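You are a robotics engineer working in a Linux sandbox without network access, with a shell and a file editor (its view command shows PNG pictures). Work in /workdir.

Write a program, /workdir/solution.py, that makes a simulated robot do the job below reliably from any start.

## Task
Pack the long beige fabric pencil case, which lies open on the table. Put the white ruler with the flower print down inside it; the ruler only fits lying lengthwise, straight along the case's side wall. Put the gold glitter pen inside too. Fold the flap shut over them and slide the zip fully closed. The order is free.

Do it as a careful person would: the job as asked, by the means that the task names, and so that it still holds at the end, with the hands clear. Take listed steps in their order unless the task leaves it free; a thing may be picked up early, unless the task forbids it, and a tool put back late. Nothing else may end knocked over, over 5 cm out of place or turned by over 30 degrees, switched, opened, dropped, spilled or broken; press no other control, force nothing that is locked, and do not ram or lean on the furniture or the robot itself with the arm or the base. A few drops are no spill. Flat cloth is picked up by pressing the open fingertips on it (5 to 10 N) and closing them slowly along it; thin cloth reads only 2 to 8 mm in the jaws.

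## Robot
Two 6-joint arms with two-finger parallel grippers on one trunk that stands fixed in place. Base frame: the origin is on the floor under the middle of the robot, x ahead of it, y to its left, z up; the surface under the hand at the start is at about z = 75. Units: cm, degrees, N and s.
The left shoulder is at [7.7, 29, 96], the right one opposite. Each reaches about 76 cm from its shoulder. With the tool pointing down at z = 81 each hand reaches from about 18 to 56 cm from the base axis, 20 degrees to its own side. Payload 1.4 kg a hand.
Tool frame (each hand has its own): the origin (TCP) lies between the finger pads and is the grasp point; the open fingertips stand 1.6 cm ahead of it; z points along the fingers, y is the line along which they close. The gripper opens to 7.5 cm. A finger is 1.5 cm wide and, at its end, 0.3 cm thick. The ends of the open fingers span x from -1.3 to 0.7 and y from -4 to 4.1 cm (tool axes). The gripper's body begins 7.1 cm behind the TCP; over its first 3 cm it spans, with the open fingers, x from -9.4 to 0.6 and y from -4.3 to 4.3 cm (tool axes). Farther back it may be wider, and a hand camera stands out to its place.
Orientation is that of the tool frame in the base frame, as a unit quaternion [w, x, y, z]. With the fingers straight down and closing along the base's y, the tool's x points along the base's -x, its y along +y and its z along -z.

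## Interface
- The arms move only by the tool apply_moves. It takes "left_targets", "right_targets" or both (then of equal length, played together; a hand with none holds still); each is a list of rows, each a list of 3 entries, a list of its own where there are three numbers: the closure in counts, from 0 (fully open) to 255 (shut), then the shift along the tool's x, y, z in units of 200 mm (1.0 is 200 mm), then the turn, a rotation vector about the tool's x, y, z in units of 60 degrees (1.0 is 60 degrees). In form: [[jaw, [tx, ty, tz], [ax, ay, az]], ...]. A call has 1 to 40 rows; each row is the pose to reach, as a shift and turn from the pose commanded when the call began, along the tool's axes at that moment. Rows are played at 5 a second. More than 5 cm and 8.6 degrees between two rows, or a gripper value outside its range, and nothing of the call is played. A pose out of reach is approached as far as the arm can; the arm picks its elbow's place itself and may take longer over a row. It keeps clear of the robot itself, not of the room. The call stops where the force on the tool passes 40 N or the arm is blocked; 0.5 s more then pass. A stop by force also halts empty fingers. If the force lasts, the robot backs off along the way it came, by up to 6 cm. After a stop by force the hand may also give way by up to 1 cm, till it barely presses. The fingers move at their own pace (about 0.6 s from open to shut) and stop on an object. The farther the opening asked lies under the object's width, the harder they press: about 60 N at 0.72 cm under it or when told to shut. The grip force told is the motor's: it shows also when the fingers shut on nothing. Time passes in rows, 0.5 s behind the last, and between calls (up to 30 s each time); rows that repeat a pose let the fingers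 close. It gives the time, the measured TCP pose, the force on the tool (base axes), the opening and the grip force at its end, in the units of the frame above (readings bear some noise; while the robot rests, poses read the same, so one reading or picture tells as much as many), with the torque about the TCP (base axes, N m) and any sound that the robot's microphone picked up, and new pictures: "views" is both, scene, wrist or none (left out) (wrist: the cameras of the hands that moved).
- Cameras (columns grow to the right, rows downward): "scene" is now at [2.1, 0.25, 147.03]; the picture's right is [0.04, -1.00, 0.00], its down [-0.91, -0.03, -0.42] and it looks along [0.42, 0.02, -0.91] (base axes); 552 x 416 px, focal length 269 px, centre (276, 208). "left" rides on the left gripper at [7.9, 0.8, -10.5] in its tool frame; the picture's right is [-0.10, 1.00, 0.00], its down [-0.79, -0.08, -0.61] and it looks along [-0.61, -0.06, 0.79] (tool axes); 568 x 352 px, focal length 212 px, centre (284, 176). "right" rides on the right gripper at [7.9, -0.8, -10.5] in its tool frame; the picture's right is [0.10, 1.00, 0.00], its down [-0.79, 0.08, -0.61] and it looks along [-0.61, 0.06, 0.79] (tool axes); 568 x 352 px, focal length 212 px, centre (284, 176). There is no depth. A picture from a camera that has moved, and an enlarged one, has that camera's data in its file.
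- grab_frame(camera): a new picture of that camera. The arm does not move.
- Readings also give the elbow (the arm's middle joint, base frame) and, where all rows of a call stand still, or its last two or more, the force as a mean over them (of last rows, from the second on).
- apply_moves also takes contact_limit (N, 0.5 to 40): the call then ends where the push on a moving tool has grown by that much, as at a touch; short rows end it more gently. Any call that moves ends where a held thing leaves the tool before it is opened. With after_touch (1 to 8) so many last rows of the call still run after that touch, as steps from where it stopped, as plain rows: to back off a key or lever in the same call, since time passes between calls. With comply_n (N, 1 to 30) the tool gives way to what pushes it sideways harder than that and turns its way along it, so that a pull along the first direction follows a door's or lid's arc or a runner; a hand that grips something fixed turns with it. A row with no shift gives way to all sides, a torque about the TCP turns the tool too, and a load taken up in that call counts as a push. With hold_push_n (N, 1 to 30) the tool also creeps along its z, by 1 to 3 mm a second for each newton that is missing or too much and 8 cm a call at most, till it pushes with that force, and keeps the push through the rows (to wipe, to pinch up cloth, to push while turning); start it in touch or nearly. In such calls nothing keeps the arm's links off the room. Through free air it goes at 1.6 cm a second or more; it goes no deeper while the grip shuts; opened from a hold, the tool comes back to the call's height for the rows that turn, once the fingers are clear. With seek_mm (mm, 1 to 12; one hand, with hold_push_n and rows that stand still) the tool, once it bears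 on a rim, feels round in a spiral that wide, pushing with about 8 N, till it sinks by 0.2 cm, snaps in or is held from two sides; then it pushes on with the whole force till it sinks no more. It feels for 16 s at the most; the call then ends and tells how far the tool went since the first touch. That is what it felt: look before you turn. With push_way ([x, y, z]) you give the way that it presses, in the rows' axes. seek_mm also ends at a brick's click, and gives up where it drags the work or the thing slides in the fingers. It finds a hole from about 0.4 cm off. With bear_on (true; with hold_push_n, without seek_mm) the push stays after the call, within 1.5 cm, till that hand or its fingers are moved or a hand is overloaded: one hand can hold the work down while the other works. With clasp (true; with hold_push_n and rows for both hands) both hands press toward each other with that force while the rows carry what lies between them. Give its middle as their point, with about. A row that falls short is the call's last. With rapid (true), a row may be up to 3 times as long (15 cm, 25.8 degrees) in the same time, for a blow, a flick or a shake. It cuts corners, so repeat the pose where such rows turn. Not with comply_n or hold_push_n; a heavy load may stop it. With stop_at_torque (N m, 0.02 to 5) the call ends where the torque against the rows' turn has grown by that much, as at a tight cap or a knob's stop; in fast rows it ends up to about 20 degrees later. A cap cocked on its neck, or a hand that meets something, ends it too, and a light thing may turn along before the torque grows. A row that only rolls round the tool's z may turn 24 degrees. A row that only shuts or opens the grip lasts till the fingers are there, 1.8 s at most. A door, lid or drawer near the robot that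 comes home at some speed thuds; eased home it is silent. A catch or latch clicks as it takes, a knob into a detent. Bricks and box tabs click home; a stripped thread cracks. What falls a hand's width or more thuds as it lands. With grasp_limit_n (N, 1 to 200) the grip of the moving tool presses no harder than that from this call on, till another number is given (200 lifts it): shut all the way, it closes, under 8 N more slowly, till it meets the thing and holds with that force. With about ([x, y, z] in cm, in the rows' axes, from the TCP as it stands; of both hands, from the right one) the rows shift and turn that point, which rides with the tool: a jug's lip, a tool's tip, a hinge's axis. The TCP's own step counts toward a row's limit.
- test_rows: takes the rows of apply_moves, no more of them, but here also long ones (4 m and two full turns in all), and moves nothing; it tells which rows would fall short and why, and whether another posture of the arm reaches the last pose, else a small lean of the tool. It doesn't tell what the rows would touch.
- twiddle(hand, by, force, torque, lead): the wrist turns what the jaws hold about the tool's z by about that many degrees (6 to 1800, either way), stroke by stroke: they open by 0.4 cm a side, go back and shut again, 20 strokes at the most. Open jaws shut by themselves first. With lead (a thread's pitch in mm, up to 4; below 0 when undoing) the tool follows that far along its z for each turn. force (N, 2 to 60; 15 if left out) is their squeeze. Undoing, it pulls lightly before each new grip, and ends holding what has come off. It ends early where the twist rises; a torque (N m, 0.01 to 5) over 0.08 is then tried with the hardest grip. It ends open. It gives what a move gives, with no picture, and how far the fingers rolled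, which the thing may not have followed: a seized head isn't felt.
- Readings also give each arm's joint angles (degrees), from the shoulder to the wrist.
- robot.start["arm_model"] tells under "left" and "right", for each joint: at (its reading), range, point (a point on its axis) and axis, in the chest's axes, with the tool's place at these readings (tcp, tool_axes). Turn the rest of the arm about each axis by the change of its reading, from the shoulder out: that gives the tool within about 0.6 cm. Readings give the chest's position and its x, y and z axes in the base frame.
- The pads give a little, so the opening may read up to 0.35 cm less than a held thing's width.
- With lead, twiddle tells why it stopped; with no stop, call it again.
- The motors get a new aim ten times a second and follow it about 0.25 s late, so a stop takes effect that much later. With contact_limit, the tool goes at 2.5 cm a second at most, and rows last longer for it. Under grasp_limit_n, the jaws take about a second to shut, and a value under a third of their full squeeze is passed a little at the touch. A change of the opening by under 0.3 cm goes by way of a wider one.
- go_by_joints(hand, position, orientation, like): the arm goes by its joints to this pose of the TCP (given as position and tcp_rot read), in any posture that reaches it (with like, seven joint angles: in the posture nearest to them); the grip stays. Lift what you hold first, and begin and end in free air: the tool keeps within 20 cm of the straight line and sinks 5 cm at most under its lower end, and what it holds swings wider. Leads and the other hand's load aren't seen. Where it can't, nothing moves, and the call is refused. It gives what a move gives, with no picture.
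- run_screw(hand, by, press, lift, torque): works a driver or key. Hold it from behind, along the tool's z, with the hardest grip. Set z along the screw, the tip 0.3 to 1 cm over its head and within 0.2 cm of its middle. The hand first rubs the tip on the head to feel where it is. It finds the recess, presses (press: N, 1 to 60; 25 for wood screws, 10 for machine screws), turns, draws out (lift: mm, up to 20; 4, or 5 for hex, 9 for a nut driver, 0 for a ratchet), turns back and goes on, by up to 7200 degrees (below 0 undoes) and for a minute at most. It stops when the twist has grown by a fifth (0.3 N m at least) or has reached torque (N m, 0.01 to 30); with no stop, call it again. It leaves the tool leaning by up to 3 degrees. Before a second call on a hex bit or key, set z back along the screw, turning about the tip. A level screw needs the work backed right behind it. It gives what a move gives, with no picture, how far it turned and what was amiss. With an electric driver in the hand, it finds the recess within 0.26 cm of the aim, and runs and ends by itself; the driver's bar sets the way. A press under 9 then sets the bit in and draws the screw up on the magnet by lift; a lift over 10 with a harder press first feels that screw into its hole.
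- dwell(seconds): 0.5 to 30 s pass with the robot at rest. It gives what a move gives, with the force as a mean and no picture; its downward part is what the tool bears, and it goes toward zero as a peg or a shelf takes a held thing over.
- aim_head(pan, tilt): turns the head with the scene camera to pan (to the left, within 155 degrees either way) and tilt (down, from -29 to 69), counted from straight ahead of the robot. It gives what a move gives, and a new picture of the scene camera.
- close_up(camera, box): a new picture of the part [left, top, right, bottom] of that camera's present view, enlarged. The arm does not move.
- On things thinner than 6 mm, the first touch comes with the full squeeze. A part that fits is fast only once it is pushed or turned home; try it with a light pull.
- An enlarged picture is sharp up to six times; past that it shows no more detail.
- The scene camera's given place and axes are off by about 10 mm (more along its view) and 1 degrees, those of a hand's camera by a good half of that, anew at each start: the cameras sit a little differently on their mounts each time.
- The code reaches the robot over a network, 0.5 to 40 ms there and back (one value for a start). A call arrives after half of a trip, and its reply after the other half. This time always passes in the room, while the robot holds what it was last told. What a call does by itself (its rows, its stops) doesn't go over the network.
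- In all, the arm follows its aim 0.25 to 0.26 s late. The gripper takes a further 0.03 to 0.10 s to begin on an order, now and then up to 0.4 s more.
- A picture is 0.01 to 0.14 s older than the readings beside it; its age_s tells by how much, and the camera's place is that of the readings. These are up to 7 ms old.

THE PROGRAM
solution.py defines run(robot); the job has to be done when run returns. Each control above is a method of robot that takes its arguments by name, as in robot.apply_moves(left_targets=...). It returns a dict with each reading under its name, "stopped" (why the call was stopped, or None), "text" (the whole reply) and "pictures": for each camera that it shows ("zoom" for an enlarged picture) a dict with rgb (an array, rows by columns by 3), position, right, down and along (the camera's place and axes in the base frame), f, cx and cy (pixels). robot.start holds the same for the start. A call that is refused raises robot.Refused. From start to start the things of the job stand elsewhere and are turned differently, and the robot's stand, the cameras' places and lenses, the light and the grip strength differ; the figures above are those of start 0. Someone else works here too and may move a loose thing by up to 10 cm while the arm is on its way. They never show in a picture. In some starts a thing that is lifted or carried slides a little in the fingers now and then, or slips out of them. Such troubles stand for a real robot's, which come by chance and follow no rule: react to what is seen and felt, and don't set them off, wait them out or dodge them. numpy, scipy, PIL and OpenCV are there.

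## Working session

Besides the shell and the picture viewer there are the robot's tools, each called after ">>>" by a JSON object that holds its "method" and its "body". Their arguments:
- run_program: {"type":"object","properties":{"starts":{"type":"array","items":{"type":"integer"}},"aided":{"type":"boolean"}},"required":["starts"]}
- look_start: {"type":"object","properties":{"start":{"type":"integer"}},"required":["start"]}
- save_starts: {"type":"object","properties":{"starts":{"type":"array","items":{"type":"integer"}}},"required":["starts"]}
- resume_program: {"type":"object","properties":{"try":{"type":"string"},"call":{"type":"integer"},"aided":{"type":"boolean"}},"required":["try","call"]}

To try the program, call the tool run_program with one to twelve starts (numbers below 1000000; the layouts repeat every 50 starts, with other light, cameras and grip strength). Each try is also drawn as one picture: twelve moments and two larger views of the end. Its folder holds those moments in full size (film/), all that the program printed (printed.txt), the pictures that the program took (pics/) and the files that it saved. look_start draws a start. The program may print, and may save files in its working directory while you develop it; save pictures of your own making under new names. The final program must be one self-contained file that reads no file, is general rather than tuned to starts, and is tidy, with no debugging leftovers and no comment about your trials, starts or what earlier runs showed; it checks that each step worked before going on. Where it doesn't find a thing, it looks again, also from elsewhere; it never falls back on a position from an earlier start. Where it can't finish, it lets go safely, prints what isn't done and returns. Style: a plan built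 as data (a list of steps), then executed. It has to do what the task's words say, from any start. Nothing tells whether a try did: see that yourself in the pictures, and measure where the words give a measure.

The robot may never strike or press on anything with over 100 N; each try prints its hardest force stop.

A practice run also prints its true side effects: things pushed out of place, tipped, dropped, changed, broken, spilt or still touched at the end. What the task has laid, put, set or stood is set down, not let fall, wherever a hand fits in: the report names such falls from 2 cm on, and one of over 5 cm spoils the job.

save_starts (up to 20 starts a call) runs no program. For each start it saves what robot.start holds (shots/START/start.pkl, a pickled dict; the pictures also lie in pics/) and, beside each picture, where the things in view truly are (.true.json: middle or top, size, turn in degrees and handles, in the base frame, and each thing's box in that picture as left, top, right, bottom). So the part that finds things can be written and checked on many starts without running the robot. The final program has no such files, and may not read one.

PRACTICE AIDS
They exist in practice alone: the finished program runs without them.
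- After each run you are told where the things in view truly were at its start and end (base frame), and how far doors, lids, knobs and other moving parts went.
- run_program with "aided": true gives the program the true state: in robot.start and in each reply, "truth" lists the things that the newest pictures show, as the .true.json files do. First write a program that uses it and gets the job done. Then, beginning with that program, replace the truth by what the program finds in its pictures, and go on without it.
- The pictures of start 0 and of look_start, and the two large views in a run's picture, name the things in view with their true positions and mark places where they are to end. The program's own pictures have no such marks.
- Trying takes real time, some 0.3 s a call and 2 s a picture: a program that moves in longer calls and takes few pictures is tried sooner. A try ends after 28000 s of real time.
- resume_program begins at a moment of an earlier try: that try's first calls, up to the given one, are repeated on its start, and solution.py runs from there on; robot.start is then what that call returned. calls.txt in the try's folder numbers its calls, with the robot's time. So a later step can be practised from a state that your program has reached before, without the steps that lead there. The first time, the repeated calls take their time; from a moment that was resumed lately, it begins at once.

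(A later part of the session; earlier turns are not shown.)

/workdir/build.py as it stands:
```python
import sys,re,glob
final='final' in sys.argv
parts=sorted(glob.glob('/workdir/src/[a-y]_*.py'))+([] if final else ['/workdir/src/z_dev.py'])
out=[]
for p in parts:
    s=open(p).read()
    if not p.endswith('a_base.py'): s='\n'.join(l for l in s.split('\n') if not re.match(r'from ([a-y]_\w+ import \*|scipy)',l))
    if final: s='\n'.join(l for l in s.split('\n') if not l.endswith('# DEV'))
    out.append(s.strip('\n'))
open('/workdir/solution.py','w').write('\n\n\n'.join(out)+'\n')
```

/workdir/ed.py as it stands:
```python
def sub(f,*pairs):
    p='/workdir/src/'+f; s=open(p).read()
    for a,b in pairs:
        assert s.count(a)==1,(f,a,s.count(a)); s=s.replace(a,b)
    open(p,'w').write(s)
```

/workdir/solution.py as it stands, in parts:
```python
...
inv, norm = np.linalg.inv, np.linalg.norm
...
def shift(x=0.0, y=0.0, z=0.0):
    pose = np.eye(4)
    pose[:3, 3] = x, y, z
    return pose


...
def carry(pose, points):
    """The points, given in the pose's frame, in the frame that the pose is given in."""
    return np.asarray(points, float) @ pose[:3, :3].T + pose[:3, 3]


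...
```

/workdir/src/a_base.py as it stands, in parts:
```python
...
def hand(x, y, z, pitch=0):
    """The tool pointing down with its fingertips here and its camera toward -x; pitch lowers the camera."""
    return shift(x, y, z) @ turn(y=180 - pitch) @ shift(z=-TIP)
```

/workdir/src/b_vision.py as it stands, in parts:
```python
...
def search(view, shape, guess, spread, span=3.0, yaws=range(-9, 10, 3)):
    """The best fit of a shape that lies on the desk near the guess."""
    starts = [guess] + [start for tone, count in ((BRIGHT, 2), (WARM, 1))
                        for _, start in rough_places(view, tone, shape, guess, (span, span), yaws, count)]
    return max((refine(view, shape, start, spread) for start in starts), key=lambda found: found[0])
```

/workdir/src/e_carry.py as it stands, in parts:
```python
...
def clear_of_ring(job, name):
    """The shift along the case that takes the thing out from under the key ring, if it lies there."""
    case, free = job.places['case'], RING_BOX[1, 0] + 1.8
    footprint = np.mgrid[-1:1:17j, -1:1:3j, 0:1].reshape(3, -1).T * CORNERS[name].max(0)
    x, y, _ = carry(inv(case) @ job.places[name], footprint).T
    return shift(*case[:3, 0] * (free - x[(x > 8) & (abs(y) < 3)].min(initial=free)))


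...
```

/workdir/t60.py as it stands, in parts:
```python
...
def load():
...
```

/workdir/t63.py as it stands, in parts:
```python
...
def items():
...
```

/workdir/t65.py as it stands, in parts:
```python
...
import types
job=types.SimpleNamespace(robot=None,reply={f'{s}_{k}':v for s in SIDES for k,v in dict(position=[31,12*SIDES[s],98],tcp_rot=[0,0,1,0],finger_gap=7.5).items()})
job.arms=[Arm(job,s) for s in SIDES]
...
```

View /workdir/m.png

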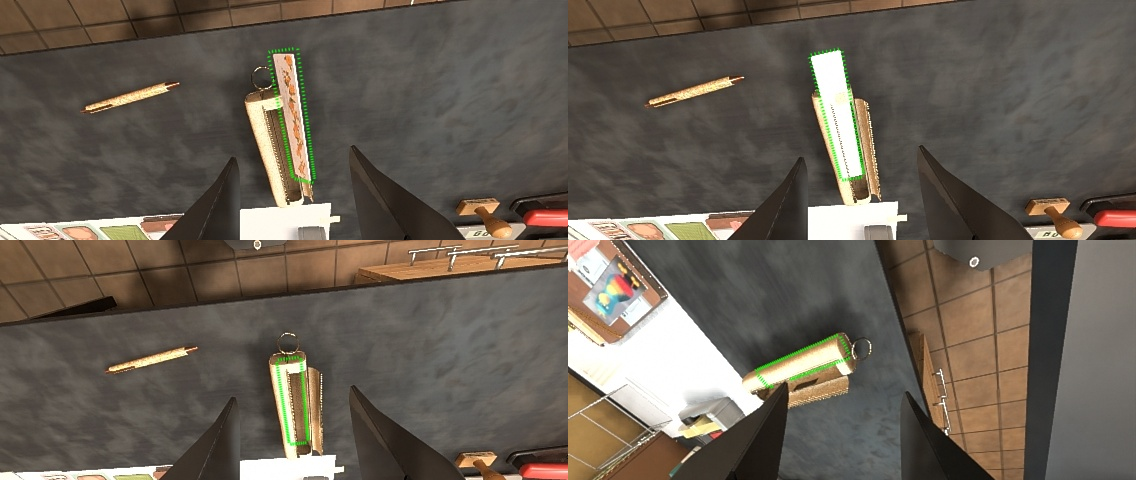

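```bash
cd /workdir && python - <<'E'
from ed import sub
sub('e_carry.py',
('''    x, y, _ = carry(inv(case) @ job.places[name], footprint).T
    return shift(*case[:3, 0] * (free - x[(x > 8) & (abs(y) < 3)].min(initial=free)))
''','''    x, y, z = carry(inv(case) @ job.places[name], footprint).T
    return shift(*case[:3, 0] * (free - x[(x > 8) & (abs(y) < 3) & (z < 1.5)].min(initial=free)))
'''))
E
python build.py final && python -c "import solution" && awk 'length>120' solution.py; grep -nE "DEV|dev_|note\(|say\(|truth|ROOM|open\(|pickle" solution.py; python -m pyflakes solution.py 2>/dev/null; cp solution.py final_051.py; rm -rf src_051; cp -r src src_051; diff final_046.py solution.py
```

```text
303a304,305
> SKIN = np.vstack([prism(np.linspace(-9.2, 9.2, 47), rounded(2.39, 2.05, 2.02, 3.6, 40)),
>                   prism(np.linspace(-7.9, 7.9, 40), FLAP[:3, 1:])])  # points all over the open case
310c312,313
< BRIGHT, WARM = np.float32([(1.5, 0, -0.5), (2.8, 0, -2.7)])  # tones that tell things from dark and from white ground
---
> # Tones that tell things from dark ground, from white ground and from the case's fabric.
> BRIGHT, WARM, BLUE = np.float32([(1.5, 0, -0.5), (2.8, 0, -2.7), (-0.5, 0, 1.5)])
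604a608,612
> def is_propped(pose):
>     """Tells whether a thing in this pose is off the desk, at least with one end."""
>     return pose[2, 3] > DESK + 1
> 
> 
652a661,706
> def resting(case, pose):
>     """The pose that the ruler takes if it is let down from this one onto the desk and the case."""
>     flat = shift(*pose[:2, 3], DESK) @ turn(z=heading(pose))
>     skin = carry(inv(flat) @ case, SKIN)
>     under = np.vstack([skin[(abs(skin) < RULER.max(0))[:, :2].all(1)], RULER * [1, 1, 0]])
>     slopes = np.mgrid[-0.6:0.6:41j, -0.3:0.3:7j].reshape(2, -1).T
>     heights = (under[:, 2] - slopes @ under[:, :2].T).max(1) + 0.2 * norm(slopes, axis=1)
>     tilt, roll = np.degrees(np.arctan(slopes[heights.argmin()]))
>     return flat @ shift(z=heights.min()) @ turn(y=-tilt) @ turn(x=roll)
> 
> 
> def ruler_fits(view, case, near):
>     """Fits (quality, pose) of the ruler to white things near this place, as it would rest there.
> 
>     A fit straight along the case counts for less, since the case's own top can look alike.
>     """
>     eye, margins = view.pose[:3, 3], prism(range(-7, 8), [(-1.25, 0.2), (1.25, 0.2)])
>     middle = shift(*near[:2, 3], DESK)
>     for _, flat in rough_places(view, BLUE, [RULER + 2.5 * UP], middle, (13, 13), range(0, 180, 4), 3):
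>         ray = flat[:3, 3] + 2.5 * UP - eye
>         for height in DESK + np.array([0, 1.5, 2.5, 3.5, 4.5]):
>             guess = frame(eye + ray * (height - eye[2]) / ray[2], flat[:3, :3])
>             guess = resting(case, guess) if height > DESK else guess
>             if abs(guess[2, 3] - height) < 0.9:
>                 quality, pose = refine(view, [RULER], guess, [1.5, 1, 0.25, 4, 2, 4])
>                 red, _, blue = np.median(sample(view.soft, view.project(carry(pose, margins))), 0)
>                 if blue > 0.85 * red:
>                     yield quality - 0.2 * (abs(carry(inv(case) @ pose, margins)[:, 1]) < 4).all(), pose
> 
> 
> def find_at_case(job, places):
>     """If the ruler may have landed on the case at one of these places, its pose as a hand's camera shows it."""
>     case = job.places['case']
>     axes = [carry(inv(case) @ pose, prism(range(-8, 9, 2), [(0, 0)])) for pose in places]
>     near = [pose for pose, axis in zip(places, axes) if (abs(axis[:, :2] - [1.5, -0.8]) < [14, 7]).all(1).any()]
>     for arm in job.arms if near else []:
>         with contextlib.suppress(Trouble):
>             arm.travel(viewpoints(arm, shift(*near[0][:2, 3], DESK + 2), 1)[0])
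>             view = arm.look()
>             arm.park()
>             quality, pose = max(ruler_fits(view, case, near[0]), key=lambda found: found[0], default=(0, case))
>             if quality > 0.75:
>                 return pose if is_propped(pose) else level(pose)
>     return None
> 
> 
661c715
<     """Finds the things that lie on the desk with the scene camera, turning the head if one is missing."""
---
>     """Finds the loose things with the scene camera, turning the head if one is missing."""
664c718
<     found = {}
---
>     found, last = {}, dict(job.places)
676,682c730,739
<         missing = [name for name in job.loose if found[name] is None]
<         if not missing:
<             return
<     name = missing[0]
<     require(lost_over_slot(job, name), f'the {name} is not seen on the desk')
<     print(f'The {name} fell at the opening of the case and is not on the desk: it is taken to be inside.')
<     job.loose.remove(name)
---
>         if all(found[name] is not None for name in job.loose):
>             break
>     if job.home is not None and 'ruler' in job.loose:
>         pose = find_at_case(job, [job.places['ruler'], last['ruler']])
>         if pose is not None:
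>             found['ruler'] = job.places['ruler'] = pose
>     for name in [name for name in job.loose if found[name] is None]:
>         require(lost_over_slot(job, name), f'the {name} is not seen on the desk')
>         print(f'The {name} fell at the opening of the case and is not on the desk: it is taken to be inside.')
>         job.loose.remove(name)
748c805,806
<     spread = [1, 1, 0.25, 0.7, 0.7, 3]
---
>     propped = name == 'ruler' and is_propped(job.places[name])
>     spread = [1, 1, 0.4, 5, 2, 3] if propped else [1, 1, 0.25, 0.7, 0.7, 3]
752c810
<     job.places[name] = level(pose)
---
>     job.places[name] = pose if propped else level(pose)
785,786c843,844
<     x, y, _ = carry(inv(case) @ job.places[name], footprint).T
<     return shift(*case[:3, 0] * (free - x[(x > 8) & (abs(y) < 3)].min(initial=free)))
---
>     x, y, z = carry(inv(case) @ job.places[name], footprint).T
>     return shift(*case[:3, 0] * (free - x[(x > 8) & (abs(y) < 3) & (z < 1.5)].min(initial=free)))
802,803c860,861
<     room = clearance(job, poses[0], GRASPS[name].opening)
<     return ease - abs(pitch) / 2 - 6 * max(1.5 - room, 0) if room > 0.15 else -np.inf
---
>     room, above = (clearance(job, shift(z=z) @ poses[0], GRASPS[name].opening) for z in (0, 1.5 * is_propped(lying)))
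>     return ease - abs(pitch) / 2 - 6 * max(1.5 - room, 0) if above > 0.15 else -np.inf
824c882
<     arm.press(0.7, 1.5)
---
>     arm.press(0.7, 0.4 if is_propped(job.places[name]) else 1.5)
832a891,902
> def pick_anyhow(job, name):
>     """Picks the thing up wherever it is best gripped; by its very end only as a last resort. Returns the arm."""
>     end = CORNERS[name][:, 0].max() - 0.9
>     costs = {0: 0, -3: 3, 3: 3, -5.5: 5.5, 5.5: 5.5, -end: 40, end: 40}
>     rating, arm, *way = best((rate_pick(job, arm, name, job.places[name] @ turn(z=flip), along, pitch) - costs[along],
>                               arm, flip, along, pitch)
>                              for arm, flip, along, pitch in itertools.product(job.arms, (0, 180), costs, PITCHES))
>     require(rating > -np.inf, f'the {name} is out of reach')
>     pick(job, arm, name, *way)
>     return arm
> 
> 
871c941
<     Where none goes well with the way the thing lies, the thing is first laid where one does.
---
>     Where the thing rests on the case, or none goes well with the way it lies, it is first laid where one does.
879,885c949,950
<     if rated(job.places[name])[0] < -15:
<         picks = itertools.product(job.arms, (0, 180), (0, -3, 3, -5.5, 5.5), PITCHES)
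<         rating, arm, *way = best((rate_pick(job, arm, name, job.places[name] @ turn(z=flip), along, pitch) - abs(along),
<                                   arm, flip, along, pitch) for arm, flip, along, pitch in picks)
<         require(rating > -np.inf, f'the {name} is out of reach')
<         pick(job, arm, name, *way)
<         set_down(job, arm, lambda spot: rated(spot)[0])
---
>     if is_propped(job.places[name]) or rated(job.places[name])[0] < -15:
>         set_down(job, pick_anyhow(job, name), lambda spot: rated(spot)[0])
```

>>> {"method": "run_program", "body": {"starts": [1201,1207,1213,1219,1225,1231,1237,1243,1249,1255,1277,1296]}}

```text
start 1201: the program ran to its end; ended at 358 s after 187 calls; force stops 0; side effects: none; picture: runs/051_start1201/film.png
truly, at the start (base frame, cm): floral ruler middle [39.2, 15.5, 75.1], turned -91.0 degrees; pencil case top [43.9, -3.5, 75.3], turned -10.0 degrees; glitter pen middle [39.3, -12.3, 75.6], turned 175.0 degrees; pencil case flap middle [43.4, -6.6, 78.9], turned to 110.0 degrees (shut 0.0, open 110.0); pencil case zip middle [36.5, -2.2, 79.5], slid to 16.0 (shut 0.0, open 16.0); pencil case middle [43.9, -3.5, 77.0], turned -10.0 degrees; rubber stamp middle [60.0, 39.0, 78.9], turned -90.0 degrees; stapler arm middle [60.5, 53.8, 79.1], turned to -0.0 degrees (shut 0.0, open 9.0); zebra bookmark middle [63.3, -22.2, 76.5], turned -90.0 degrees; stapler middle [60.5, 54.0, 76.6], turned -84.0 degrees; bird bookmark middle [65.2, -16.6, 76.5], turned -90.0 degrees; wrapped notebook middle [67.4, -20.1, 75.8], turned -90.0 degrees; wrapped craft mat middle [63.1, -33.9, 75.1], turned -91.0 degrees
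truly, at the end (base frame, cm): pencil case top [43.8, -3.9, 75.3], turned -9.0 degrees; pencil case flap middle [43.6, -5.1, 78.7], turned to -0.0 degrees (shut 0.0, open 110.0); pencil case zip middle [52.1, -5.2, 79.5], slid to 0.0 (shut 0.0, open 16.0); stapler arm middle [60.5, 53.8, 79.1], turned to -0.0 degrees (shut 0.0, open 9.0)
truly, parts that move: pencil case flap turns from 0 (shut) to 110 (open) degrees: 110 at the start, -0 to 110 on the way, -0 at the end; pencil case zip slides from 0 (shut) to 160 (open) mm: 160 at the start, -0 to 160 on the way, 0 at the end; stapler arm turns from 0 (shut) to 9 (open) degrees: -0 at the start, -0 to -0 on the way, -0 at the end; key ring turns from -5 (shut) to 110 (open) degrees: -0.2 at the start, -3.6 to -0.2 on the way, -3.6 at the end; pen button slides from 0 (shut) to 4 (open) mm: -0 at the start, -0 to -0 on the way, -0 at the end; letter scale tare button slides from 0 (shut) to 2 (open) mm: -0 at the start, -0 to -0 on the way, -0 at the end
The ruler and the pen are in the case, and its zip is closed.

start 1207: the program ran to its end; ended at 323 s after 186 calls; force stops 0; side effects: none; picture: runs/051_start1207/film.png
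truly, at the start (base frame, cm): floral ruler middle [46.8, 15.3, 75.1], turned -62.0 degrees; pencil case top [38.5, -12.4, 75.3], turned -150.0 degrees; glitter pen middle [43.4, -26.0, 75.6], turned -173.0 degrees; pencil case flap middle [36.9, -9.6, 78.9], turned to 110.0 degrees (shut 0.0, open 110.0); pencil case zip middle [45.1, -8.7, 79.5], slid to 16.0 (shut 0.0, open 16.0); key ring middle [28.7, -17.6, 76.9], turned to -0.2 degrees (shut -5.0, open 110.0); pencil case middle [38.5, -12.4, 77.0], turned -150.0 degrees; rubber stamp middle [55.0, 39.0, 78.9], turned -90.0 degrees; zebra bookmark middle [58.3, -22.2, 76.5], turned -90.0 degrees; stapler arm middle [55.5, 53.8, 79.1], turned to -0.0 degrees (shut 0.0, open 9.0); wrapped craft mat middle [58.1, -33.9, 75.1], turned -91.0 degrees; bird bookmark middle [60.2, -16.6, 76.5], turned -90.0 degrees; stapler middle [55.5, 54.0, 76.6], turned -84.0 degrees; wrapped notebook middle [62.4, -20.1, 75.8], turned -90.0 degrees; bear sticky note pack middle [57.6, -43.0, 75.2], turned -90.0 degrees; pencil middle [64.2, -28.4, 75.4], turned -180.0 degrees
truly, at the end (base frame, cm): pencil case top [38.1, -12.3, 75.3], turned -150.0 degrees; pencil case flap middle [37.5, -11.3, 78.7], turned to -0.0 degrees (shut 0.0, open 110.0); pencil case zip middle [30.9, -16.6, 79.5], slid to 0.0 (shut 0.0, open 16.0); key ring middle [28.4, -17.5, 76.8], turned to -3.2 degrees (shut -5.0, open 110.0); stapler arm middle [55.5, 53.8, 79.1], turned to -0.0 degrees (shut 0.0, open 9.0); rubber stamp middle [55.0, 39.0, 78.9], turned -90.0 degrees; stapler middle [55.5, 54.0, 76.6], turned -84.0 degrees; bear sticky note pack middle [57.6, -43.0, 75.2], turned -90.0 degrees; clear sticky note pack middle [56.7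, -63.0, 75.2], turned -90.0 degrees
truly, parts that move: pencil case flap turns from 0 (shut) to 110 (open) degrees: 110 at the start, -0 to 110 on the way, -0 at the end; pencil case zip slides from 0 (shut) to 160 (open) mm: 160 at the start, -0 to 160 on the way, 0 at the end; key ring turns from -5 (shut) to 110 (open) degrees: -0.2 at the start, -3.2 to -0.2 on the way, -3.2 at the end; stapler arm turns from 0 (shut) to 9 (open) degrees: -0 at the start, -0 to -0 on the way, -0 at the end; pen button slides from 0 (shut) to 4 (open) mm: -0 at the start, -0 to -0 on the way, -0 at the end
The ruler and the pen are in the case, and its zip is closed.

start 1213: the program ran to its end; ended at 330 s after 186 calls; force stops 0; side effects: none; picture: runs/051_start1213/film.png
truly, at the start (base frame, cm): floral ruler middle [43.3, 26.9, 75.1], turned -47.0 degrees; pencil case top [38.6, -5.4, 75.3], turned -23.0 degrees; glitter pen middle [39.1, -22.0, 75.6], turned -57.0 degrees; pencil case flap middle [37.3, -8.3, 78.9], turned to 110.0 degrees (shut 0.0, open 110.0); pencil case zip middle [31.7, -2.4, 79.5], slid to 16.0 (shut 0.0, open 16.0); pencil case middle [38.6, -5.4, 77.0], turned -23.0 degrees; key ring middle [48.7, -10.1, 76.9], turned to -0.2 degrees (shut -5.0, open 110.0); zebra bookmark middle [63.3, -17.2, 76.5], turned -90.0 degrees; bird bookmark middle [65.2, -11.6, 76.5], turned -90.0 degrees; wrapped craft mat middle [63.1, -28.9, 75.1], turned -91.0 degrees; wrapped notebook middle [67.4, -15.1, 75.8], turned -90.0 degrees
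truly, at the end (base frame, cm): pencil case top [38.6, -5.6, 75.3], turned -24.0 degrees; pencil case flap middle [38.1, -6.7, 78.7], turned to -0.0 degrees (shut 0.0, open 110.0); pencil case zip middle [46.4, -8.9, 79.5], slid to 0.0 (shut 0.0, open 16.0)
truly, parts that move: pencil case flap turns from 0 (shut) to 110 (open) degrees: 110 at the start, -0 to 110 on the way, -0 at the end; pencil case zip slides from 0 (shut) to 160 (open) mm: 160 at the start, -0 to 160 on the way, 0 at the end; key ring turns from -5 (shut) to 110 (open) degrees: -0.2 at the start, -3.1 to -0.2 on the way, -3.1 at the end; stapler arm turns from 0 (shut) to 9 (open) degrees: -0 at the start, -0 to -0 on the way, -0 at the end; pen button slides from 0 (shut) to 4 (open) mm: -0 at the start, -0 to -0 on the way, -0 at the end; letter scale tare button slides from 0 (shut) to 2 (open) mm: -0 at the start, -0 to -0 on the way, -0 at the end
The ruler and the pen are in the case, and its zip is closed.

start 1219: the program ran to its end; ended at 367 s after 196 calls; force stops 0; side effects: none; picture: runs/051_start1219/film.png
truly, at the start (base frame, cm): floral ruler middle [35.9, 26.8, 75.1], turned -171.0 degrees; pencil case top [40.1, 5.1, 75.3], turned 3.0 degrees; glitter pen middle [36.1, -23.0, 75.6], turned -19.0 degrees; pencil case flap middle [40.3, 1.9, 78.9], turned to 110.0 degrees (shut 0.0, open 110.0); pencil case zip middle [32.5, 4.7, 79.5], slid to 16.0 (shut 0.0, open 16.0); pen button middle [29.1, -20.7, 75.5], slid to -0.0 (shut 0.0, open 0.4); pencil case middle [40.1, 5.1, 77.0], turned 3.0 degrees; zebra bookmark middle [58.3, -17.2, 76.5], turned -90.0 degrees; bird bookmark middle [60.2, -11.6, 76.5], turned -90.0 degrees; wrapped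 notebook middle [62.4, -15.1, 75.8], turned -90.0 degrees; wrapped craft mat middle [58.1, -28.9, 75.1], turned -91.0 degrees; pencil middle [64.2, -23.4, 75.4], turned -180.0 degrees; tape dispenser middle [66.0, 11.5, 78.6], turned -4.0 degrees; bear sticky note pack middle [57.6, -38.0, 75.2], turned -90.0 degrees; heart corner bookmark middle [68.1, -18.6, 76.6], turned -90.0 degrees; glue tape roller middle [64.8, -28.3, 75.7], turned -90.0 degrees
truly, at the end (base frame, cm): pencil case top [40.3, 5.1, 75.3], turned 4.0 degrees; pencil case flap middle [40.4, 3.9, 78.7], turned to -0.0 degrees (shut 0.0, open 110.0); pencil case zip middle [48.7, 5.8, 79.5], slid to 0.0 (shut 0.0, open 16.0); rubber stamp middle [55.0, 44.0, 78.9], turned -90.0 degrees; stapler arm middle [55.5, 58.8, 79.1], turned to -0.0 degrees (shut 0.0, open 9.0); stapler middle [55.5, 59.0, 76.6], turned -84.0 degrees; clear sticky note pack middle [56.7, -58.0, 75.2], turned -90.0 degrees
truly, parts that move: pencil case flap turns from 0 (shut) to 110 (open) degrees: 110 at the start, -0 to 110 on the way, -0 at the end; pencil case zip slides from 0 (shut) to 160 (open) mm: 160 at the start, -0 to 160 on the way, 0 at the end; pen button slides from 0 (shut) to 4 (open) mm: -0 at the start, -0 to -0 on the way, -0 at the end; stapler arm turns from 0 (shut) to 9 (open) degrees: -0 at the start, -0 to -0 on the way, -0 at the end; letter scale tare button slides from 0 (shut) to 2 (open) mm: -0 at the start, -0 to -0 on the way, -0 at the end; key ring turns from -5 (shut) to 110 (open) degrees: -0.2 at the start, -3.2 to -0.2 on the way, -3.2 at the end
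The ruler and the pen are in the case, and its zip is closed.

start 1225: the program ran to its end; ended at 352 s after 189 calls; force stops 0; side effects: none; picture: runs/051_start1225/film.png
truly, at the start (base frame, cm): floral ruler middle [39.8, 22.2, 75.1], turned 64.0 degrees; pencil case top [37.6, 3.3, 75.3], turned -25.0 degrees; glitter pen middle [42.2, -13.5, 75.6], turned 74.0 degrees; pencil case flap middle [36.3, 0.4, 78.9], turned to 110.0 degrees (shut 0.0, open 110.0); pencil case zip middle [30.7, 6.5, 79.5], slid to 16.0 (shut 0.0, open 16.0); pencil case middle [37.6, 3.3, 77.0], turned -25.0 degrees; key ring middle [47.5, -1.7, 76.9], turned to -0.2 degrees (shut -5.0, open 110.0); rubber stamp middle [60.0, 44.0, 78.9], turned -90.0 degrees; tape dispenser middle [71.0, 11.5, 78.6], turned -4.0 degrees
truly, at the end (base frame, cm): pencil case top [37.5, 2.8, 75.3], turned -25.0 degrees; pencil case flap middle [37.0, 1.7, 78.7], turned to -0.0 degrees (shut 0.0, open 110.0); pencil case zip middle [45.2, -0.8, 79.5], slid to 0.0 (shut 0.0, open 16.0); rubber stamp middle [60.0, 44.0, 78.9], turned -90.0 degrees; stapler arm middle [60.5, 58.8, 79.1], turned to -0.0 degrees (shut 0.0, open 9.0); stapler middle [60.5, 59.0, 76.6], turned -84.0 degrees
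truly, parts that move: pencil case flap turns from 0 (shut) to 110 (open) degrees: 110 at the start, -0 to 110 on the way, -0 at the end; pencil case zip slides from 0 (shut) to 160 (open) mm: 160 at the start, -0 to 160 on the way, 0 at the end; key ring turns from -5 (shut) to 110 (open) degrees: -0.2 at the start, -3.3 to -0.2 on the way, -3.3 at the end; stapler arm turns from 0 (shut) to 9 (open) degrees: -0 at the start, -0 to -0 on the way, -0 at the end; pen button slides from 0 (shut) to 4 (open) mm: -0 at the start, -0 to -0 on the way, -0 at the end; letter scale tare button slides from 0 (shut) to 2 (open) mm: -0 at the start, -0 to -0 on the way, -0 at the end
The ruler and the pen are in the case, and its zip is closed.

start 1231: the program ran to its end; ended at 343 s after 187 calls; force stops 0; side effects: none; picture: runs/051_start1231/film.png
truly, at the start (base frame, cm): floral ruler middle [40.4, 16.4, 75.1], turned 171.0 degrees; pencil case top [48.1, 1.1, 75.3], turned -13.0 degrees; glitter pen middle [39.5, -24.4, 75.6], turned 71.0 degrees; pencil case flap middle [47.4, -2.0, 78.9], turned to 110.0 degrees (shut 0.0, open 110.0); pencil case zip middle [40.7, 2.9, 79.5], slid to 16.0 (shut 0.0, open 16.0); pencil case middle [48.1, 1.1, 77.0], turned -13.0 degrees
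truly, at the end (base frame, cm): pencil case top [48.0, 0.6, 75.3], turned -14.0 degrees; pencil case flap middle [47.7, -0.6, 78.7], turned to 0.3 degrees (shut 0.0, open 110.0); pencil case zip middle [56.2, -1.3, 79.5], slid to 0.0 (shut 0.0, open 16.0)
truly, parts that move: pencil case flap turns from 0 (shut) to 110 (open) degrees: 110 at the start, -0 to 110 on the way, 0.3 at the end; pencil case zip slides from 0 (shut) to 160 (open) mm: 160 at the start, -0 to 160 on the way, 0 at the end; pen button slides from 0 (shut) to 4 (open) mm: -0 at the start, -0 to -0 on the way, -0 at the end; key ring turns from -5 (shut) to 110 (open) degrees: -0.2 at the start, -3.6 to -0.2 on the way, -3.6 at the end; letter scale tare button slides from 0 (shut) to 2 (open) mm: -0 at the start, -0 to -0 on the way, -0 at the end; stapler arm turns from 0 (shut) to 9 (open) degrees: -0 at the start, -0 to -0 on the way, -0 at the end
The ruler and the pen are in the case, and its zip is closed.

start 1237: the program ran to its end; ended at 326 s after 186 calls; force stops 0; side effects: none; picture: runs/051_start1237/film.png
truly, at the start (base frame, cm): floral ruler middle [58.1, 26.3, 75.1], turned 25.0 degrees; pencil case top [40.5, 0.5, 75.3], turned -142.0 degrees; glitter pen middle [45.2, -22.2, 75.6], turned -5.0 degrees; pencil case flap middle [38.5, 3.0, 78.9], turned to 110.0 degrees (shut 0.0, open 110.0); key ring middle [31.5, -6.0, 76.9], turned to -0.2 degrees (shut -5.0, open 110.0); pencil case middle [40.5, 0.5, 77.0], turned -142.0 degrees; rubber stamp middle [65.0, 44.0, 78.9], turned -90.0 degrees
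truly, at the end (base frame, cm): floral ruler middle [39.7, 0.7, 75.4], turned -53.0 degrees; pencil case top [40.1, 0.4, 75.3], turned -143.0 degrees; pencil case flap middle [39.4, 1.4, 78.7], turned to -0.0 degrees (shut 0.0, open 110.0); pencil case zip middle [33.5, -4.8, 79.5], slid to 0.0 (shut 0.0, open 16.0)
truly, parts that move: pencil case flap turns from 0 (shut) to 110 (open) degrees: 110 at the start, -0 to 110 on the way, -0 at the end; key ring turns from -5 (shut) to 110 (open) degrees: -0.2 at the start, -3.5 to -0.2 on the way, -3.5 at the end; pencil case zip slides from 0 (shut) to 160 (open) mm: 160 at the start, -0 to 160 on the way, 0 at the end; pen button slides from 0 (shut) to 4 (open) mm: -0 at the start, -0 to -0 on the way, -0 at the end; stapler arm turns from 0 (shut) to 9 (open) degrees: -0 at the start, -0 to -0 on the way, -0 at the end; letter scale tare button slides from 0 (shut) to 2 (open) mm: -0 at the start, -0 to -0 on the way, -0 at the end
The ruler and the pen are in the case, and its zip is closed.

start 1243: the program ran to its end; ended at 354 s after 188 calls; force stops 0; side effects: none; picture: runs/051_start1243/film.png
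truly, at the start (base frame, cm): floral ruler middle [32.5, 8.4, 75.1], turned 37.0 degrees; pencil case top [46.7, 6.3, 75.3], turned -81.0 degrees; glitter pen middle [39.5, -23.6, 75.6], turned -59.0 degrees; pencil case flap middle [43.6, 5.8, 78.9], turned to 110.0 degrees (shut 0.0, open 110.0); key ring middle [48.1, -4.7, 76.9], turned to -0.2 degrees (shut -5.0, open 110.0); pencil case middle [46.7, 6.3, 77.0], turned -81.0 degrees; zebra bookmark middle [58.3, -12.2, 76.5], turned -90.0 degrees; bird bookmark middle [60.2, -6.6, 76.5], turned -90.0 degrees; wrapped craft mat middle [58.1, -23.9, 75.1], turned -91.0 degrees; wrapped notebook middle [62.4, -10.1, 75.8], turned -90.0 degrees; pencil middle [64.2, -18.4, 75.4], turned -180.0 degrees; bear sticky note pack middle [57.6, -33.0, 75.2], turned -90.0 degrees; glue tape roller middle [64.8, -23.3, 75.7], turned -90.0 degrees; heart corner bookmark middle [68.1, -13.6, 76.6], turned -90.0 degrees; tape dispenser middle [66.0, 16.5, 78.6], turned -4.0 degrees; metal feather bookmark middle [69.6, -7.4, 76.6], turned -90.0 degrees
truly, at the end (base frame, cm): pencil case top [46.3, 5.9, 75.3], turned -81.0 degrees; pencil case flap middle [45.0, 5.7, 78.7], turned to -0.0 degrees (shut 0.0, open 110.0); pencil case zip middle [47.7, -2.3, 79.5], slid to 0.1 (shut 0.0, open 16.0); rubber stamp middle [55.0, 49.0, 78.9], turned -90.0 degrees; stapler arm middle [55.5, 63.8, 79.1], turned to -0.0 degrees (shut 0.0, open 9.0); clear sticky note pack middle [56.7, -53.0, 75.2], turned -90.0 degrees; stapler middle [55.5, 64.0, 76.6], turned -84.0 degrees
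truly, parts that move: pencil case flap turns from 0 (shut) to 110 (open) degrees: 110 at the start, -0 to 110 on the way, -0 at the end; key ring turns from -5 (shut) to 110 (open) degrees: -0.2 at the start, -4 to -0.2 on the way, -4 at the end; stapler arm turns from 0 (shut) to 9 (open) degrees: -0 at the start, -0 to -0 on the way, -0 at the end; pencil case zip slides from 0 (shut) to 160 (open) mm: 160 at the start, -0 to 160 on the way, 1 at the end; pen button slides from 0 (shut) to 4 (open) mm: -0 at the start, -0 to -0 on the way, -0 at the end; letter scale tare button slides from 0 (shut) to 2 (open) mm: -0 at the start, -0 to -0 on the way, -0 at the end
The ruler and the pen are in the case, and its zip is closed.

start 1249: the program ran to its end; ended at 391 s after 202 calls; force stops 0; side effects: none; picture: runs/051_start1249/film.png
truly, at the start (base frame, cm): floral ruler middle [44.7, 23.2, 75.1], turned -174.0 degrees; pencil case top [35.7, 2.3, 75.3], turned -91.0 degrees; glitter pen middle [34.2, -14.6, 75.6], turned 116.0 degrees; pencil case flap middle [32.5, 2.4, 78.9], turned to 110.0 degrees (shut 0.0, open 110.0); pencil case zip middle [35.9, 9.9, 79.5], slid to 16.0 (shut 0.0, open 16.0); key ring middle [35.1, -8.8, 76.9], turned to -0.2 degrees (shut -5.0, open 110.0); pencil case middle [35.7, 2.3, 77.0], turned -91.0 degrees; zebra bookmark middle [58.3, -22.2, 76.5], turned -90.0 degrees; bird bookmark middle [60.2, -16.6, 76.5], turned -90.0 degrees; wrapped notebook middle [62.4, -20.1, 75.8], turned -90.0 degrees; wrapped craft mat middle [58.1, -33.9, 75.1], turned -91.0 degrees; rubber stamp middle [55.0, 39.0, 78.9], turned -90.0 degrees; pencil middle [64.2, -28.4, 75.4], turned -180.0 degrees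; tape dispenser middle [66.0, 6.5, 78.6], turned -4.0 degrees; heart corner bookmark middle [68.1, -23.6, 76.6], turned -90.0 degrees
truly, at the end (base frame, cm): pencil case top [35.3, 2.1, 75.3], turned -92.0 degrees; pencil case flap middle [34.1, 2.2, 78.7], turned to 0.2 degrees (shut 0.0, open 110.0); pencil case zip middle [35.0, -6.3, 79.5], slid to 0.0 (shut 0.0, open 16.0); stapler arm middle [55.5, 53.8, 79.1], turned to -0.0 degrees (shut 0.0, open 9.0); rubber stamp middle [55.0, 39.0, 78.9], turned -90.0 degrees; stapler middle [55.5, 54.0, 76.6], turned -84.0 degrees; bear sticky note pack middle [57.6, -43.0, 75.2], turned -90.0 degrees; clear sticky note pack middle [56.7, -63.0, 75.2], turned -90.0 degrees; cat index tab pack middle [59.6, -50.7, 75.2], turned -89.0 degrees; rose badge blank middle [56.0, 67.5, 75.3], turned -90.0 degrees
truly, parts that move: pencil case flap turns from 0 (shut) to 110 (open) degrees: 110 at the start, -0 to 110 on the way, 0.2 at the end; pencil case zip slides from 0 (shut) to 160 (open) mm: 160 at the start, -0 to 160 on the way, 0 at the end; key ring turns from -5 (shut) to 110 (open) degrees: -0.2 at the start, -3.5 to -0.2 on the way, -3.5 at the end; stapler arm turns from 0 (shut) to 9 (open) degrees: -0 at the start, -0 to -0 on the way, -0 at the end; pen button slides from 0 (shut) to 4 (open) mm: -0 at the start, -0 to -0 on the way, -0 at the end; letter scale tare button slides from 0 (shut) to 2 (open) mm: -0 at the start, -0 to -0 on the way, -0 at the end
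The ruler and the pen are in the case, and its zip is closed.

start 1255: the program ran to its end; ended at 338 s after 197 calls; force stops 0; side effects: none; picture: runs/051_start1255/film.png
truly, at the start (base frame, cm): floral ruler middle [32.7, 14.5, 75.1], turned 145.0 degrees; pencil case top [46.3, -1.4, 75.3], turned 157.0 degrees; glitter pen middle [31.0, -15.2, 75.6], turned 76.0 degrees; pencil case flap middle [47.5, 1.5, 78.9], turned to 110.0 degrees (shut 0.0, open 110.0); pen button middle [29.2, -22.3, 75.5], slid to -0.0 (shut 0.0, open 0.4); key ring middle [36.2, 3.2, 76.9], turned to -0.2 degrees (shut -5.0, open 110.0); pencil case middle [46.3, -1.4, 77.0], turned 157.0 degrees; zebra bookmark middle [63.3, -12.2, 76.5], turned -90.0 degrees; wrapped craft mat middle [63.1, -23.9, 75.1], turned -91.0 degrees; bird bookmark middle [65.2, -6.6, 76.5], turned -90.0 degrees; wrapped notebook middle [67.4, -10.1, 75.8], turned -90.0 degrees; bear sticky note pack middle [62.6, -33.0, 75.2], turned -90.0 degrees; tape dispenser middle [71.0, 16.5, 78.6], turned -4.0 degrees
truly, at the end (base frame, cm): pencil case top [46.0, -1.6, 75.3], turned 156.0 degrees; pencil case flap middle [46.5, -0.5, 78.7], turned to -0.0 degrees (shut 0.0, open 110.0); pencil case zip middle [38.3, 1.8, 79.5], slid to 0.0 (shut 0.0, open 16.0); rubber stamp middle [60.0, 49.0, 78.9], turned -90.0 degrees; stapler arm middle [60.5, 63.8, 79.1], turned to -0.0 degrees (shut 0.0, open 9.0); stapler middle [60.5, 64.0, 76.6], turned -84.0 degrees
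truly, parts that move: pencil case flap turns from 0 (shut) to 110 (open) degrees: 110 at the start, -0 to 110 on the way, -0 at the end; pen button slides from 0 (shut) to 4 (open) mm: -0 at the start, -0 to -0 on the way, -0 at the end; key ring turns from -5 (shut) to 110 (open) degrees: -0.2 at the start, -3.2 to -0.2 on the way, -3.2 at the end; pencil case zip slides from 0 (shut) to 160 (open) mm: 160 at the start, -0 to 160 on the way, 0 at the end; stapler arm turns from 0 (shut) to 9 (open) degrees: -0 at the start, -0 to -0 on the way, -0 at the end
The ruler and the pen are in the case, and its zip is closed.

start 1277: the program ran to its end; ended at 349 s after 191 calls; force stops 0; side effects: none; picture: runs/051_start1277/film.png
truly, at the start (base frame, cm): floral ruler middle [39.9, 33.2, 75.1], turned -92.0 degrees; pencil case top [52.5, -5.5, 75.3], turned 89.0 degrees; glitter pen middle [39.0, 0.8, 75.6], turned -162.0 degrees; pencil case flap middle [55.7, -5.6, 78.9], turned to 110.0 degrees (shut 0.0, open 110.0); pencil case middle [52.5, -5.5, 77.0], turned 89.0 degrees; key ring middle [53.1, 5.6, 76.9], turned to -0.2 degrees (shut -5.0, open 110.0); zebra bookmark middle [63.3, -12.2, 76.5], turned -90.0 degrees; bird bookmark middle [65.2, -6.6, 76.5], turned -90.0 degrees; wrapped craft mat middle [63.1, -23.9, 75.1], turned -91.0 degrees; wrapped notebook middle [67.4, -10.1, 75.8], turned -90.0 degrees; bear sticky note pack middle [62.6, -33.0, 75.2], turned -90.0 degrees
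truly, at the end (base frame, cm): pencil case top [52.2, -5.8, 75.3], turned 89.0 degrees; pencil case flap middle [53.5, -5.8, 78.7], turned to -0.0 degrees (shut 0.0, open 110.0); pencil case zip middle [52.4, 2.7, 79.5], slid to 0.0 (shut 0.0, open 16.0); rubber stamp middle [60.0, 49.0, 78.9], turned -90.0 degrees; stapler arm middle [60.5, 63.8, 79.1], turned to -0.0 degrees (shut 0.0, open 9.0)
truly, parts that move: pencil case flap turns from 0 (shut) to 110 (open) degrees: 110 at the start, -0 to 110 on the way, -0 at the end; key ring turns from -5 (shut) to 110 (open) degrees: -0.2 at the start, -4 to -0.2 on the way, -4 at the end; pencil case zip slides from 0 (shut) to 160 (open) mm: 160 at the start, -0 to 160 on the way, 0 at the end; pen button slides from 0 (shut) to 4 (open) mm: -0 at the start, -0 to -0 on the way, -0 at the end; stapler arm turns from 0 (shut) to 9 (open) degrees: -0 at the start, -0 to -0 on the way, -0 at the end
The ruler and the pen are in the case, and its zip is closed.

start 1296: the program ran to its end; ended at 328 s after 193 calls; force stops 0; side effects: none; picture: runs/051_start1296/film.png
truly, at the start (base frame, cm): floral ruler middle [37.1, 18.6, 75.1], turned 124.0 degrees; pencil case top [43.7, 7.4, 75.3], turned -175.0 degrees; glitter pen middle [33.5, -10.8, 75.6], turned 99.0 degrees; pencil case flap middle [43.4, 10.6, 78.9], turned to 110.0 degrees (shut 0.0, open 110.0); key ring middle [32.6, 6.7, 76.9], turned to -0.2 degrees (shut -5.0, open 110.0); pencil case middle [43.7, 7.4, 77.0], turned -175.0 degrees; rubber stamp middle [60.0, 44.0, 78.9], turned -90.0 degrees; zebra bookmark middle [63.3, -17.2, 76.5], turned -90.0 degrees; bird bookmark middle [65.2, -11.6, 76.5],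 turned -90.0 degrees
truly, at the end (base frame, cm): pencil case top [43.3, 7.7, 75.3], turned -175.0 degrees; pencil case flap middle [43.2, 8.9, 78.7], turned to 0.1 degrees (shut 0.0, open 110.0); pencil case zip middle [34.9, 7.0, 79.5], slid to 0.0 (shut 0.0, open 16.0); rubber stamp middle [60.0, 44.0, 78.9], turned -90.0 degrees; stapler arm middle [60.5, 58.8, 79.1], turned to -0.0 degrees (shut 0.0, open 9.0)
truly, parts that move: pencil case flap turns from 0 (shut) to 110 (open) degrees: 110 at the start, -0 to 110 on the way, 0.1 at the end; key ring turns from -5 (shut) to 110 (open) degrees: -0.2 at the start, -3.5 to -0.2 on the way, -3.5 at the end; stapler arm turns from 0 (shut) to 9 (open) degrees: -0 at the start, -0 to -0 on the way, -0 at the end; pencil case zip slides from 0 (shut) to 160 (open) mm: 160 at the start, -0 to 160 on the way, 0 at the end; pen button slides from 0 (shut) to 4 (open) mm: -0 at the start, -0 to -0 on the way, -0 at the end; letter scale tare button slides from 0 (shut) to 2 (open) mm: -0 at the start, -0 to -0 on the way, -0 at the end
The ruler and the pen are in the case, and its zip is closed.
```

```bash
cd /workdir && cmp solution.py final_051.py && cmp solution.py runs/051_start1296/solution.py && echo same; cat runs/051_*/printed.txt | sort | uniq -c; grep -n "grab_frame\|close_up" runs/051_start1201/calls.txt | tail -14 | cut -c1-110; grep -n "grasp_limit_n" runs/051_start1201/calls.txt | sed -E 's/(.{40}).*(grasp_limit_n.{0,8}).*/\1 \2/' | head; ls runs/051_start1201/pics | grep png | tail -14 | tr '\n' ' '
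```

```text
same
     12 The ruler and the pen are in the case, and its zip is closed.
98:98 177.9 s grab_frame
110:110 193.0 s grab_frame
112:112 197.7 s grab_frame
113:113 198.1 s close_up
115:115 206.8 s grab_frame
125:125 222.2 s grab_frame
145:145 260.5 s grab_frame
146:146 260.8 s close_up
149:149 274.8 s grab_frame
150:150 275.2 s close_up
153:153 292.7 s grab_frame
159:159 305.0 s grab_frame
180:180 344.8 s grab_frame
181:181 345.1 s close_up
119_right.png 133_right.png 135_right.png 136_zoom.png 139_right.png 150_left.png 173_left.png 174_zoom.png 178_right.png 179_zoom.png 183_left.png 189_right.png 213_left.png 214_zoom.png 
```

```bash
cd /workdir && python - <<'E'
import cv2,glob,json,numpy as np,re
ends={1201:(43.9,-3.5,-10),1207:(38.5,-12.4,-150),1213:(38.6,-5.4,-23),1219:(40.1,5.1,3),1225:(37.6,3.3,-25),1231:(48.1,1.1,-13),1237:(40.5,.5,-142),1243:(46.7,6.3,-81),1249:(35.7,2.3,-91),1255:(46.3,-1.4,157),1277:(52.5,-5.5,89),1296:(43.7,7.4,-175)}
rows=[]
for s,(x,y,a) in ends.items():
    fs=sorted(glob.glob(f'runs/051_start{s}/pics/*.png')); hand=[i for i,f in enumerate(fs) if re.search('left|right',f)]
    z=next(i for i in hand if i+1<len(fs) and 'zoom' in fs[i+1])
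    f=fs[hand[hand.index(z)-2]]; j=json.load(open(f[:-4]+'.json')); im=cv2.imread(f)
    u,v=np.meshgrid(np.linspace(-13,13,330),np.linspace(-5,4,114)); c,sn=np.cos(np.radians(a)),np.sin(np.radians(a))
    P=np.dstack([x+c*u-sn*v,y+sn*u+c*v,np.full(u.shape,77.5)])-j['position']; d=P@j['along']
    top=cv2.remap(im,np.float32(P@j['right']/d*j['f']+j['cx']),np.float32(P@j['down']/d*j['f']+j['cy']),cv2.INTER_CUBIC)
    cv2.putText(top,str(s),(2,14),0,.5,(0,255,255),1)
    e=cv2.imread([f for f in fs if 'zoom' in f][-1]); h=e.shape[0]
    rows.append(np.hstack([top,cv2.resize(e[h//5:-h//5],(306,114),interpolation=cv2.INTER_AREA)]))
cv2.imwrite('m.png',np.hstack([np.vstack(rows[:6]),np.vstack(rows[6:])]))
E
```

```text
(no output)
```

View /workdir/m.png

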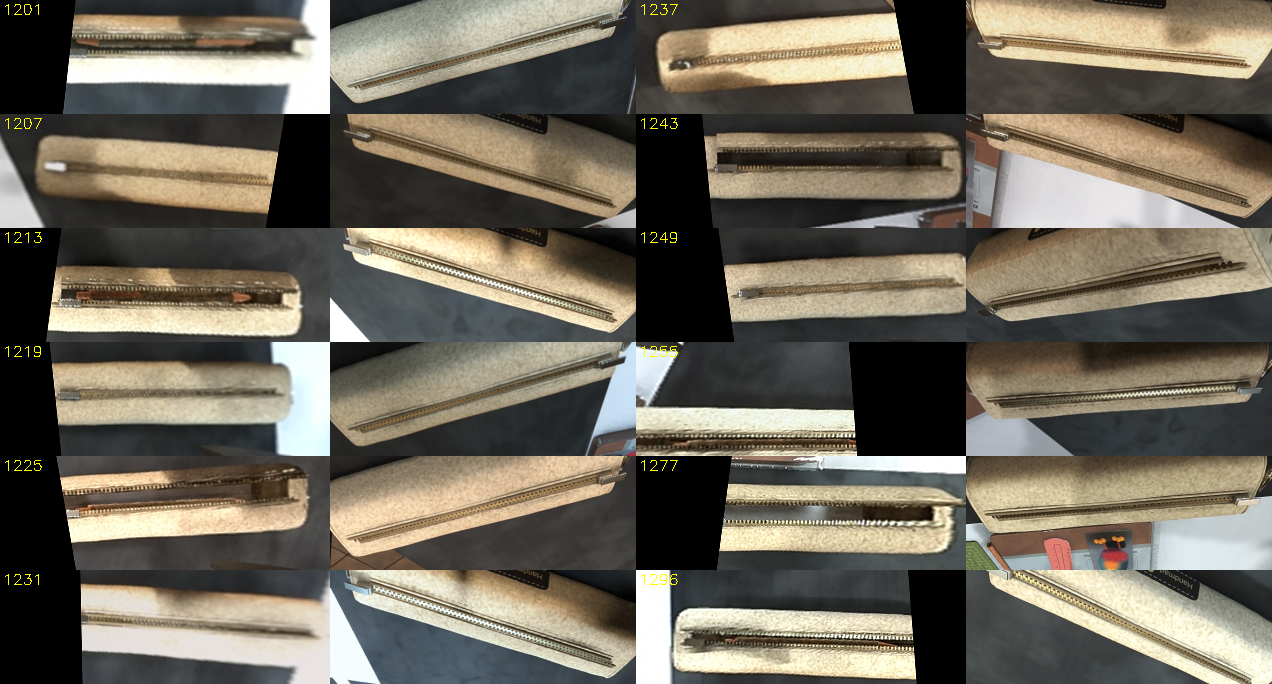

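```bash
cd /workdir && python - <<'E'
import cv2,glob,json,numpy as np,re
ends={1201:(43.9,-3.5,-10),1207:(38.5,-12.4,-150),1213:(38.6,-5.4,-23),1219:(40.1,5.1,3),1225:(37.6,3.3,-25),1231:(48.1,1.1,-13),1237:(40.5,.5,-142),1243:(46.7,6.3,-81),1249:(35.7,2.3,-91),1255:(46.3,-1.4,157),1277:(52.5,-5.5,89),1296:(43.7,7.4,-175)}
rows=[]
for s,(x,y,a) in ends.items():
    fs=sorted(glob.glob(f'runs/051_start{s}/pics/*.png')); hand=[i for i,f in enumerate(fs) if re.search('left|right',f)]
    z=next(i for i in hand if i+1<len(fs) and 'zoom' in fs[i+1])
    f=fs[hand[hand.index(z)-3]]; j=json.load(open(f[:-4]+'.json')); im=cv2.imread(f)
    u,v=np.meshgrid(np.linspace(-12,12,400),np.linspace(-6,4.5,175)); c,sn=np.cos(np.radians(a)),np.sin(np.radians(a))
    P=np.dstack([x+c*u-sn*v,y+sn*u+c*v,np.full(u.shape,77.5)])-j['position']; d=P@j['along']
    top=cv2.remap(im,np.float32(P@j['right']/d*j['f']+j['cx']),np.float32(P@j['down']/d*j['f']+j['cy']),cv2.INTER_CUBIC)
    top=np.uint8(255*(top/255)**.7); cv2.putText(top,str(s),(2,14),0,.5,(0,255,255),1); rows.append(top)
cv2.imwrite('m.png',np.hstack([np.vstack(rows[i:i+4]) for i in (0,4,8)]))
E
```

```text
(no output)
```

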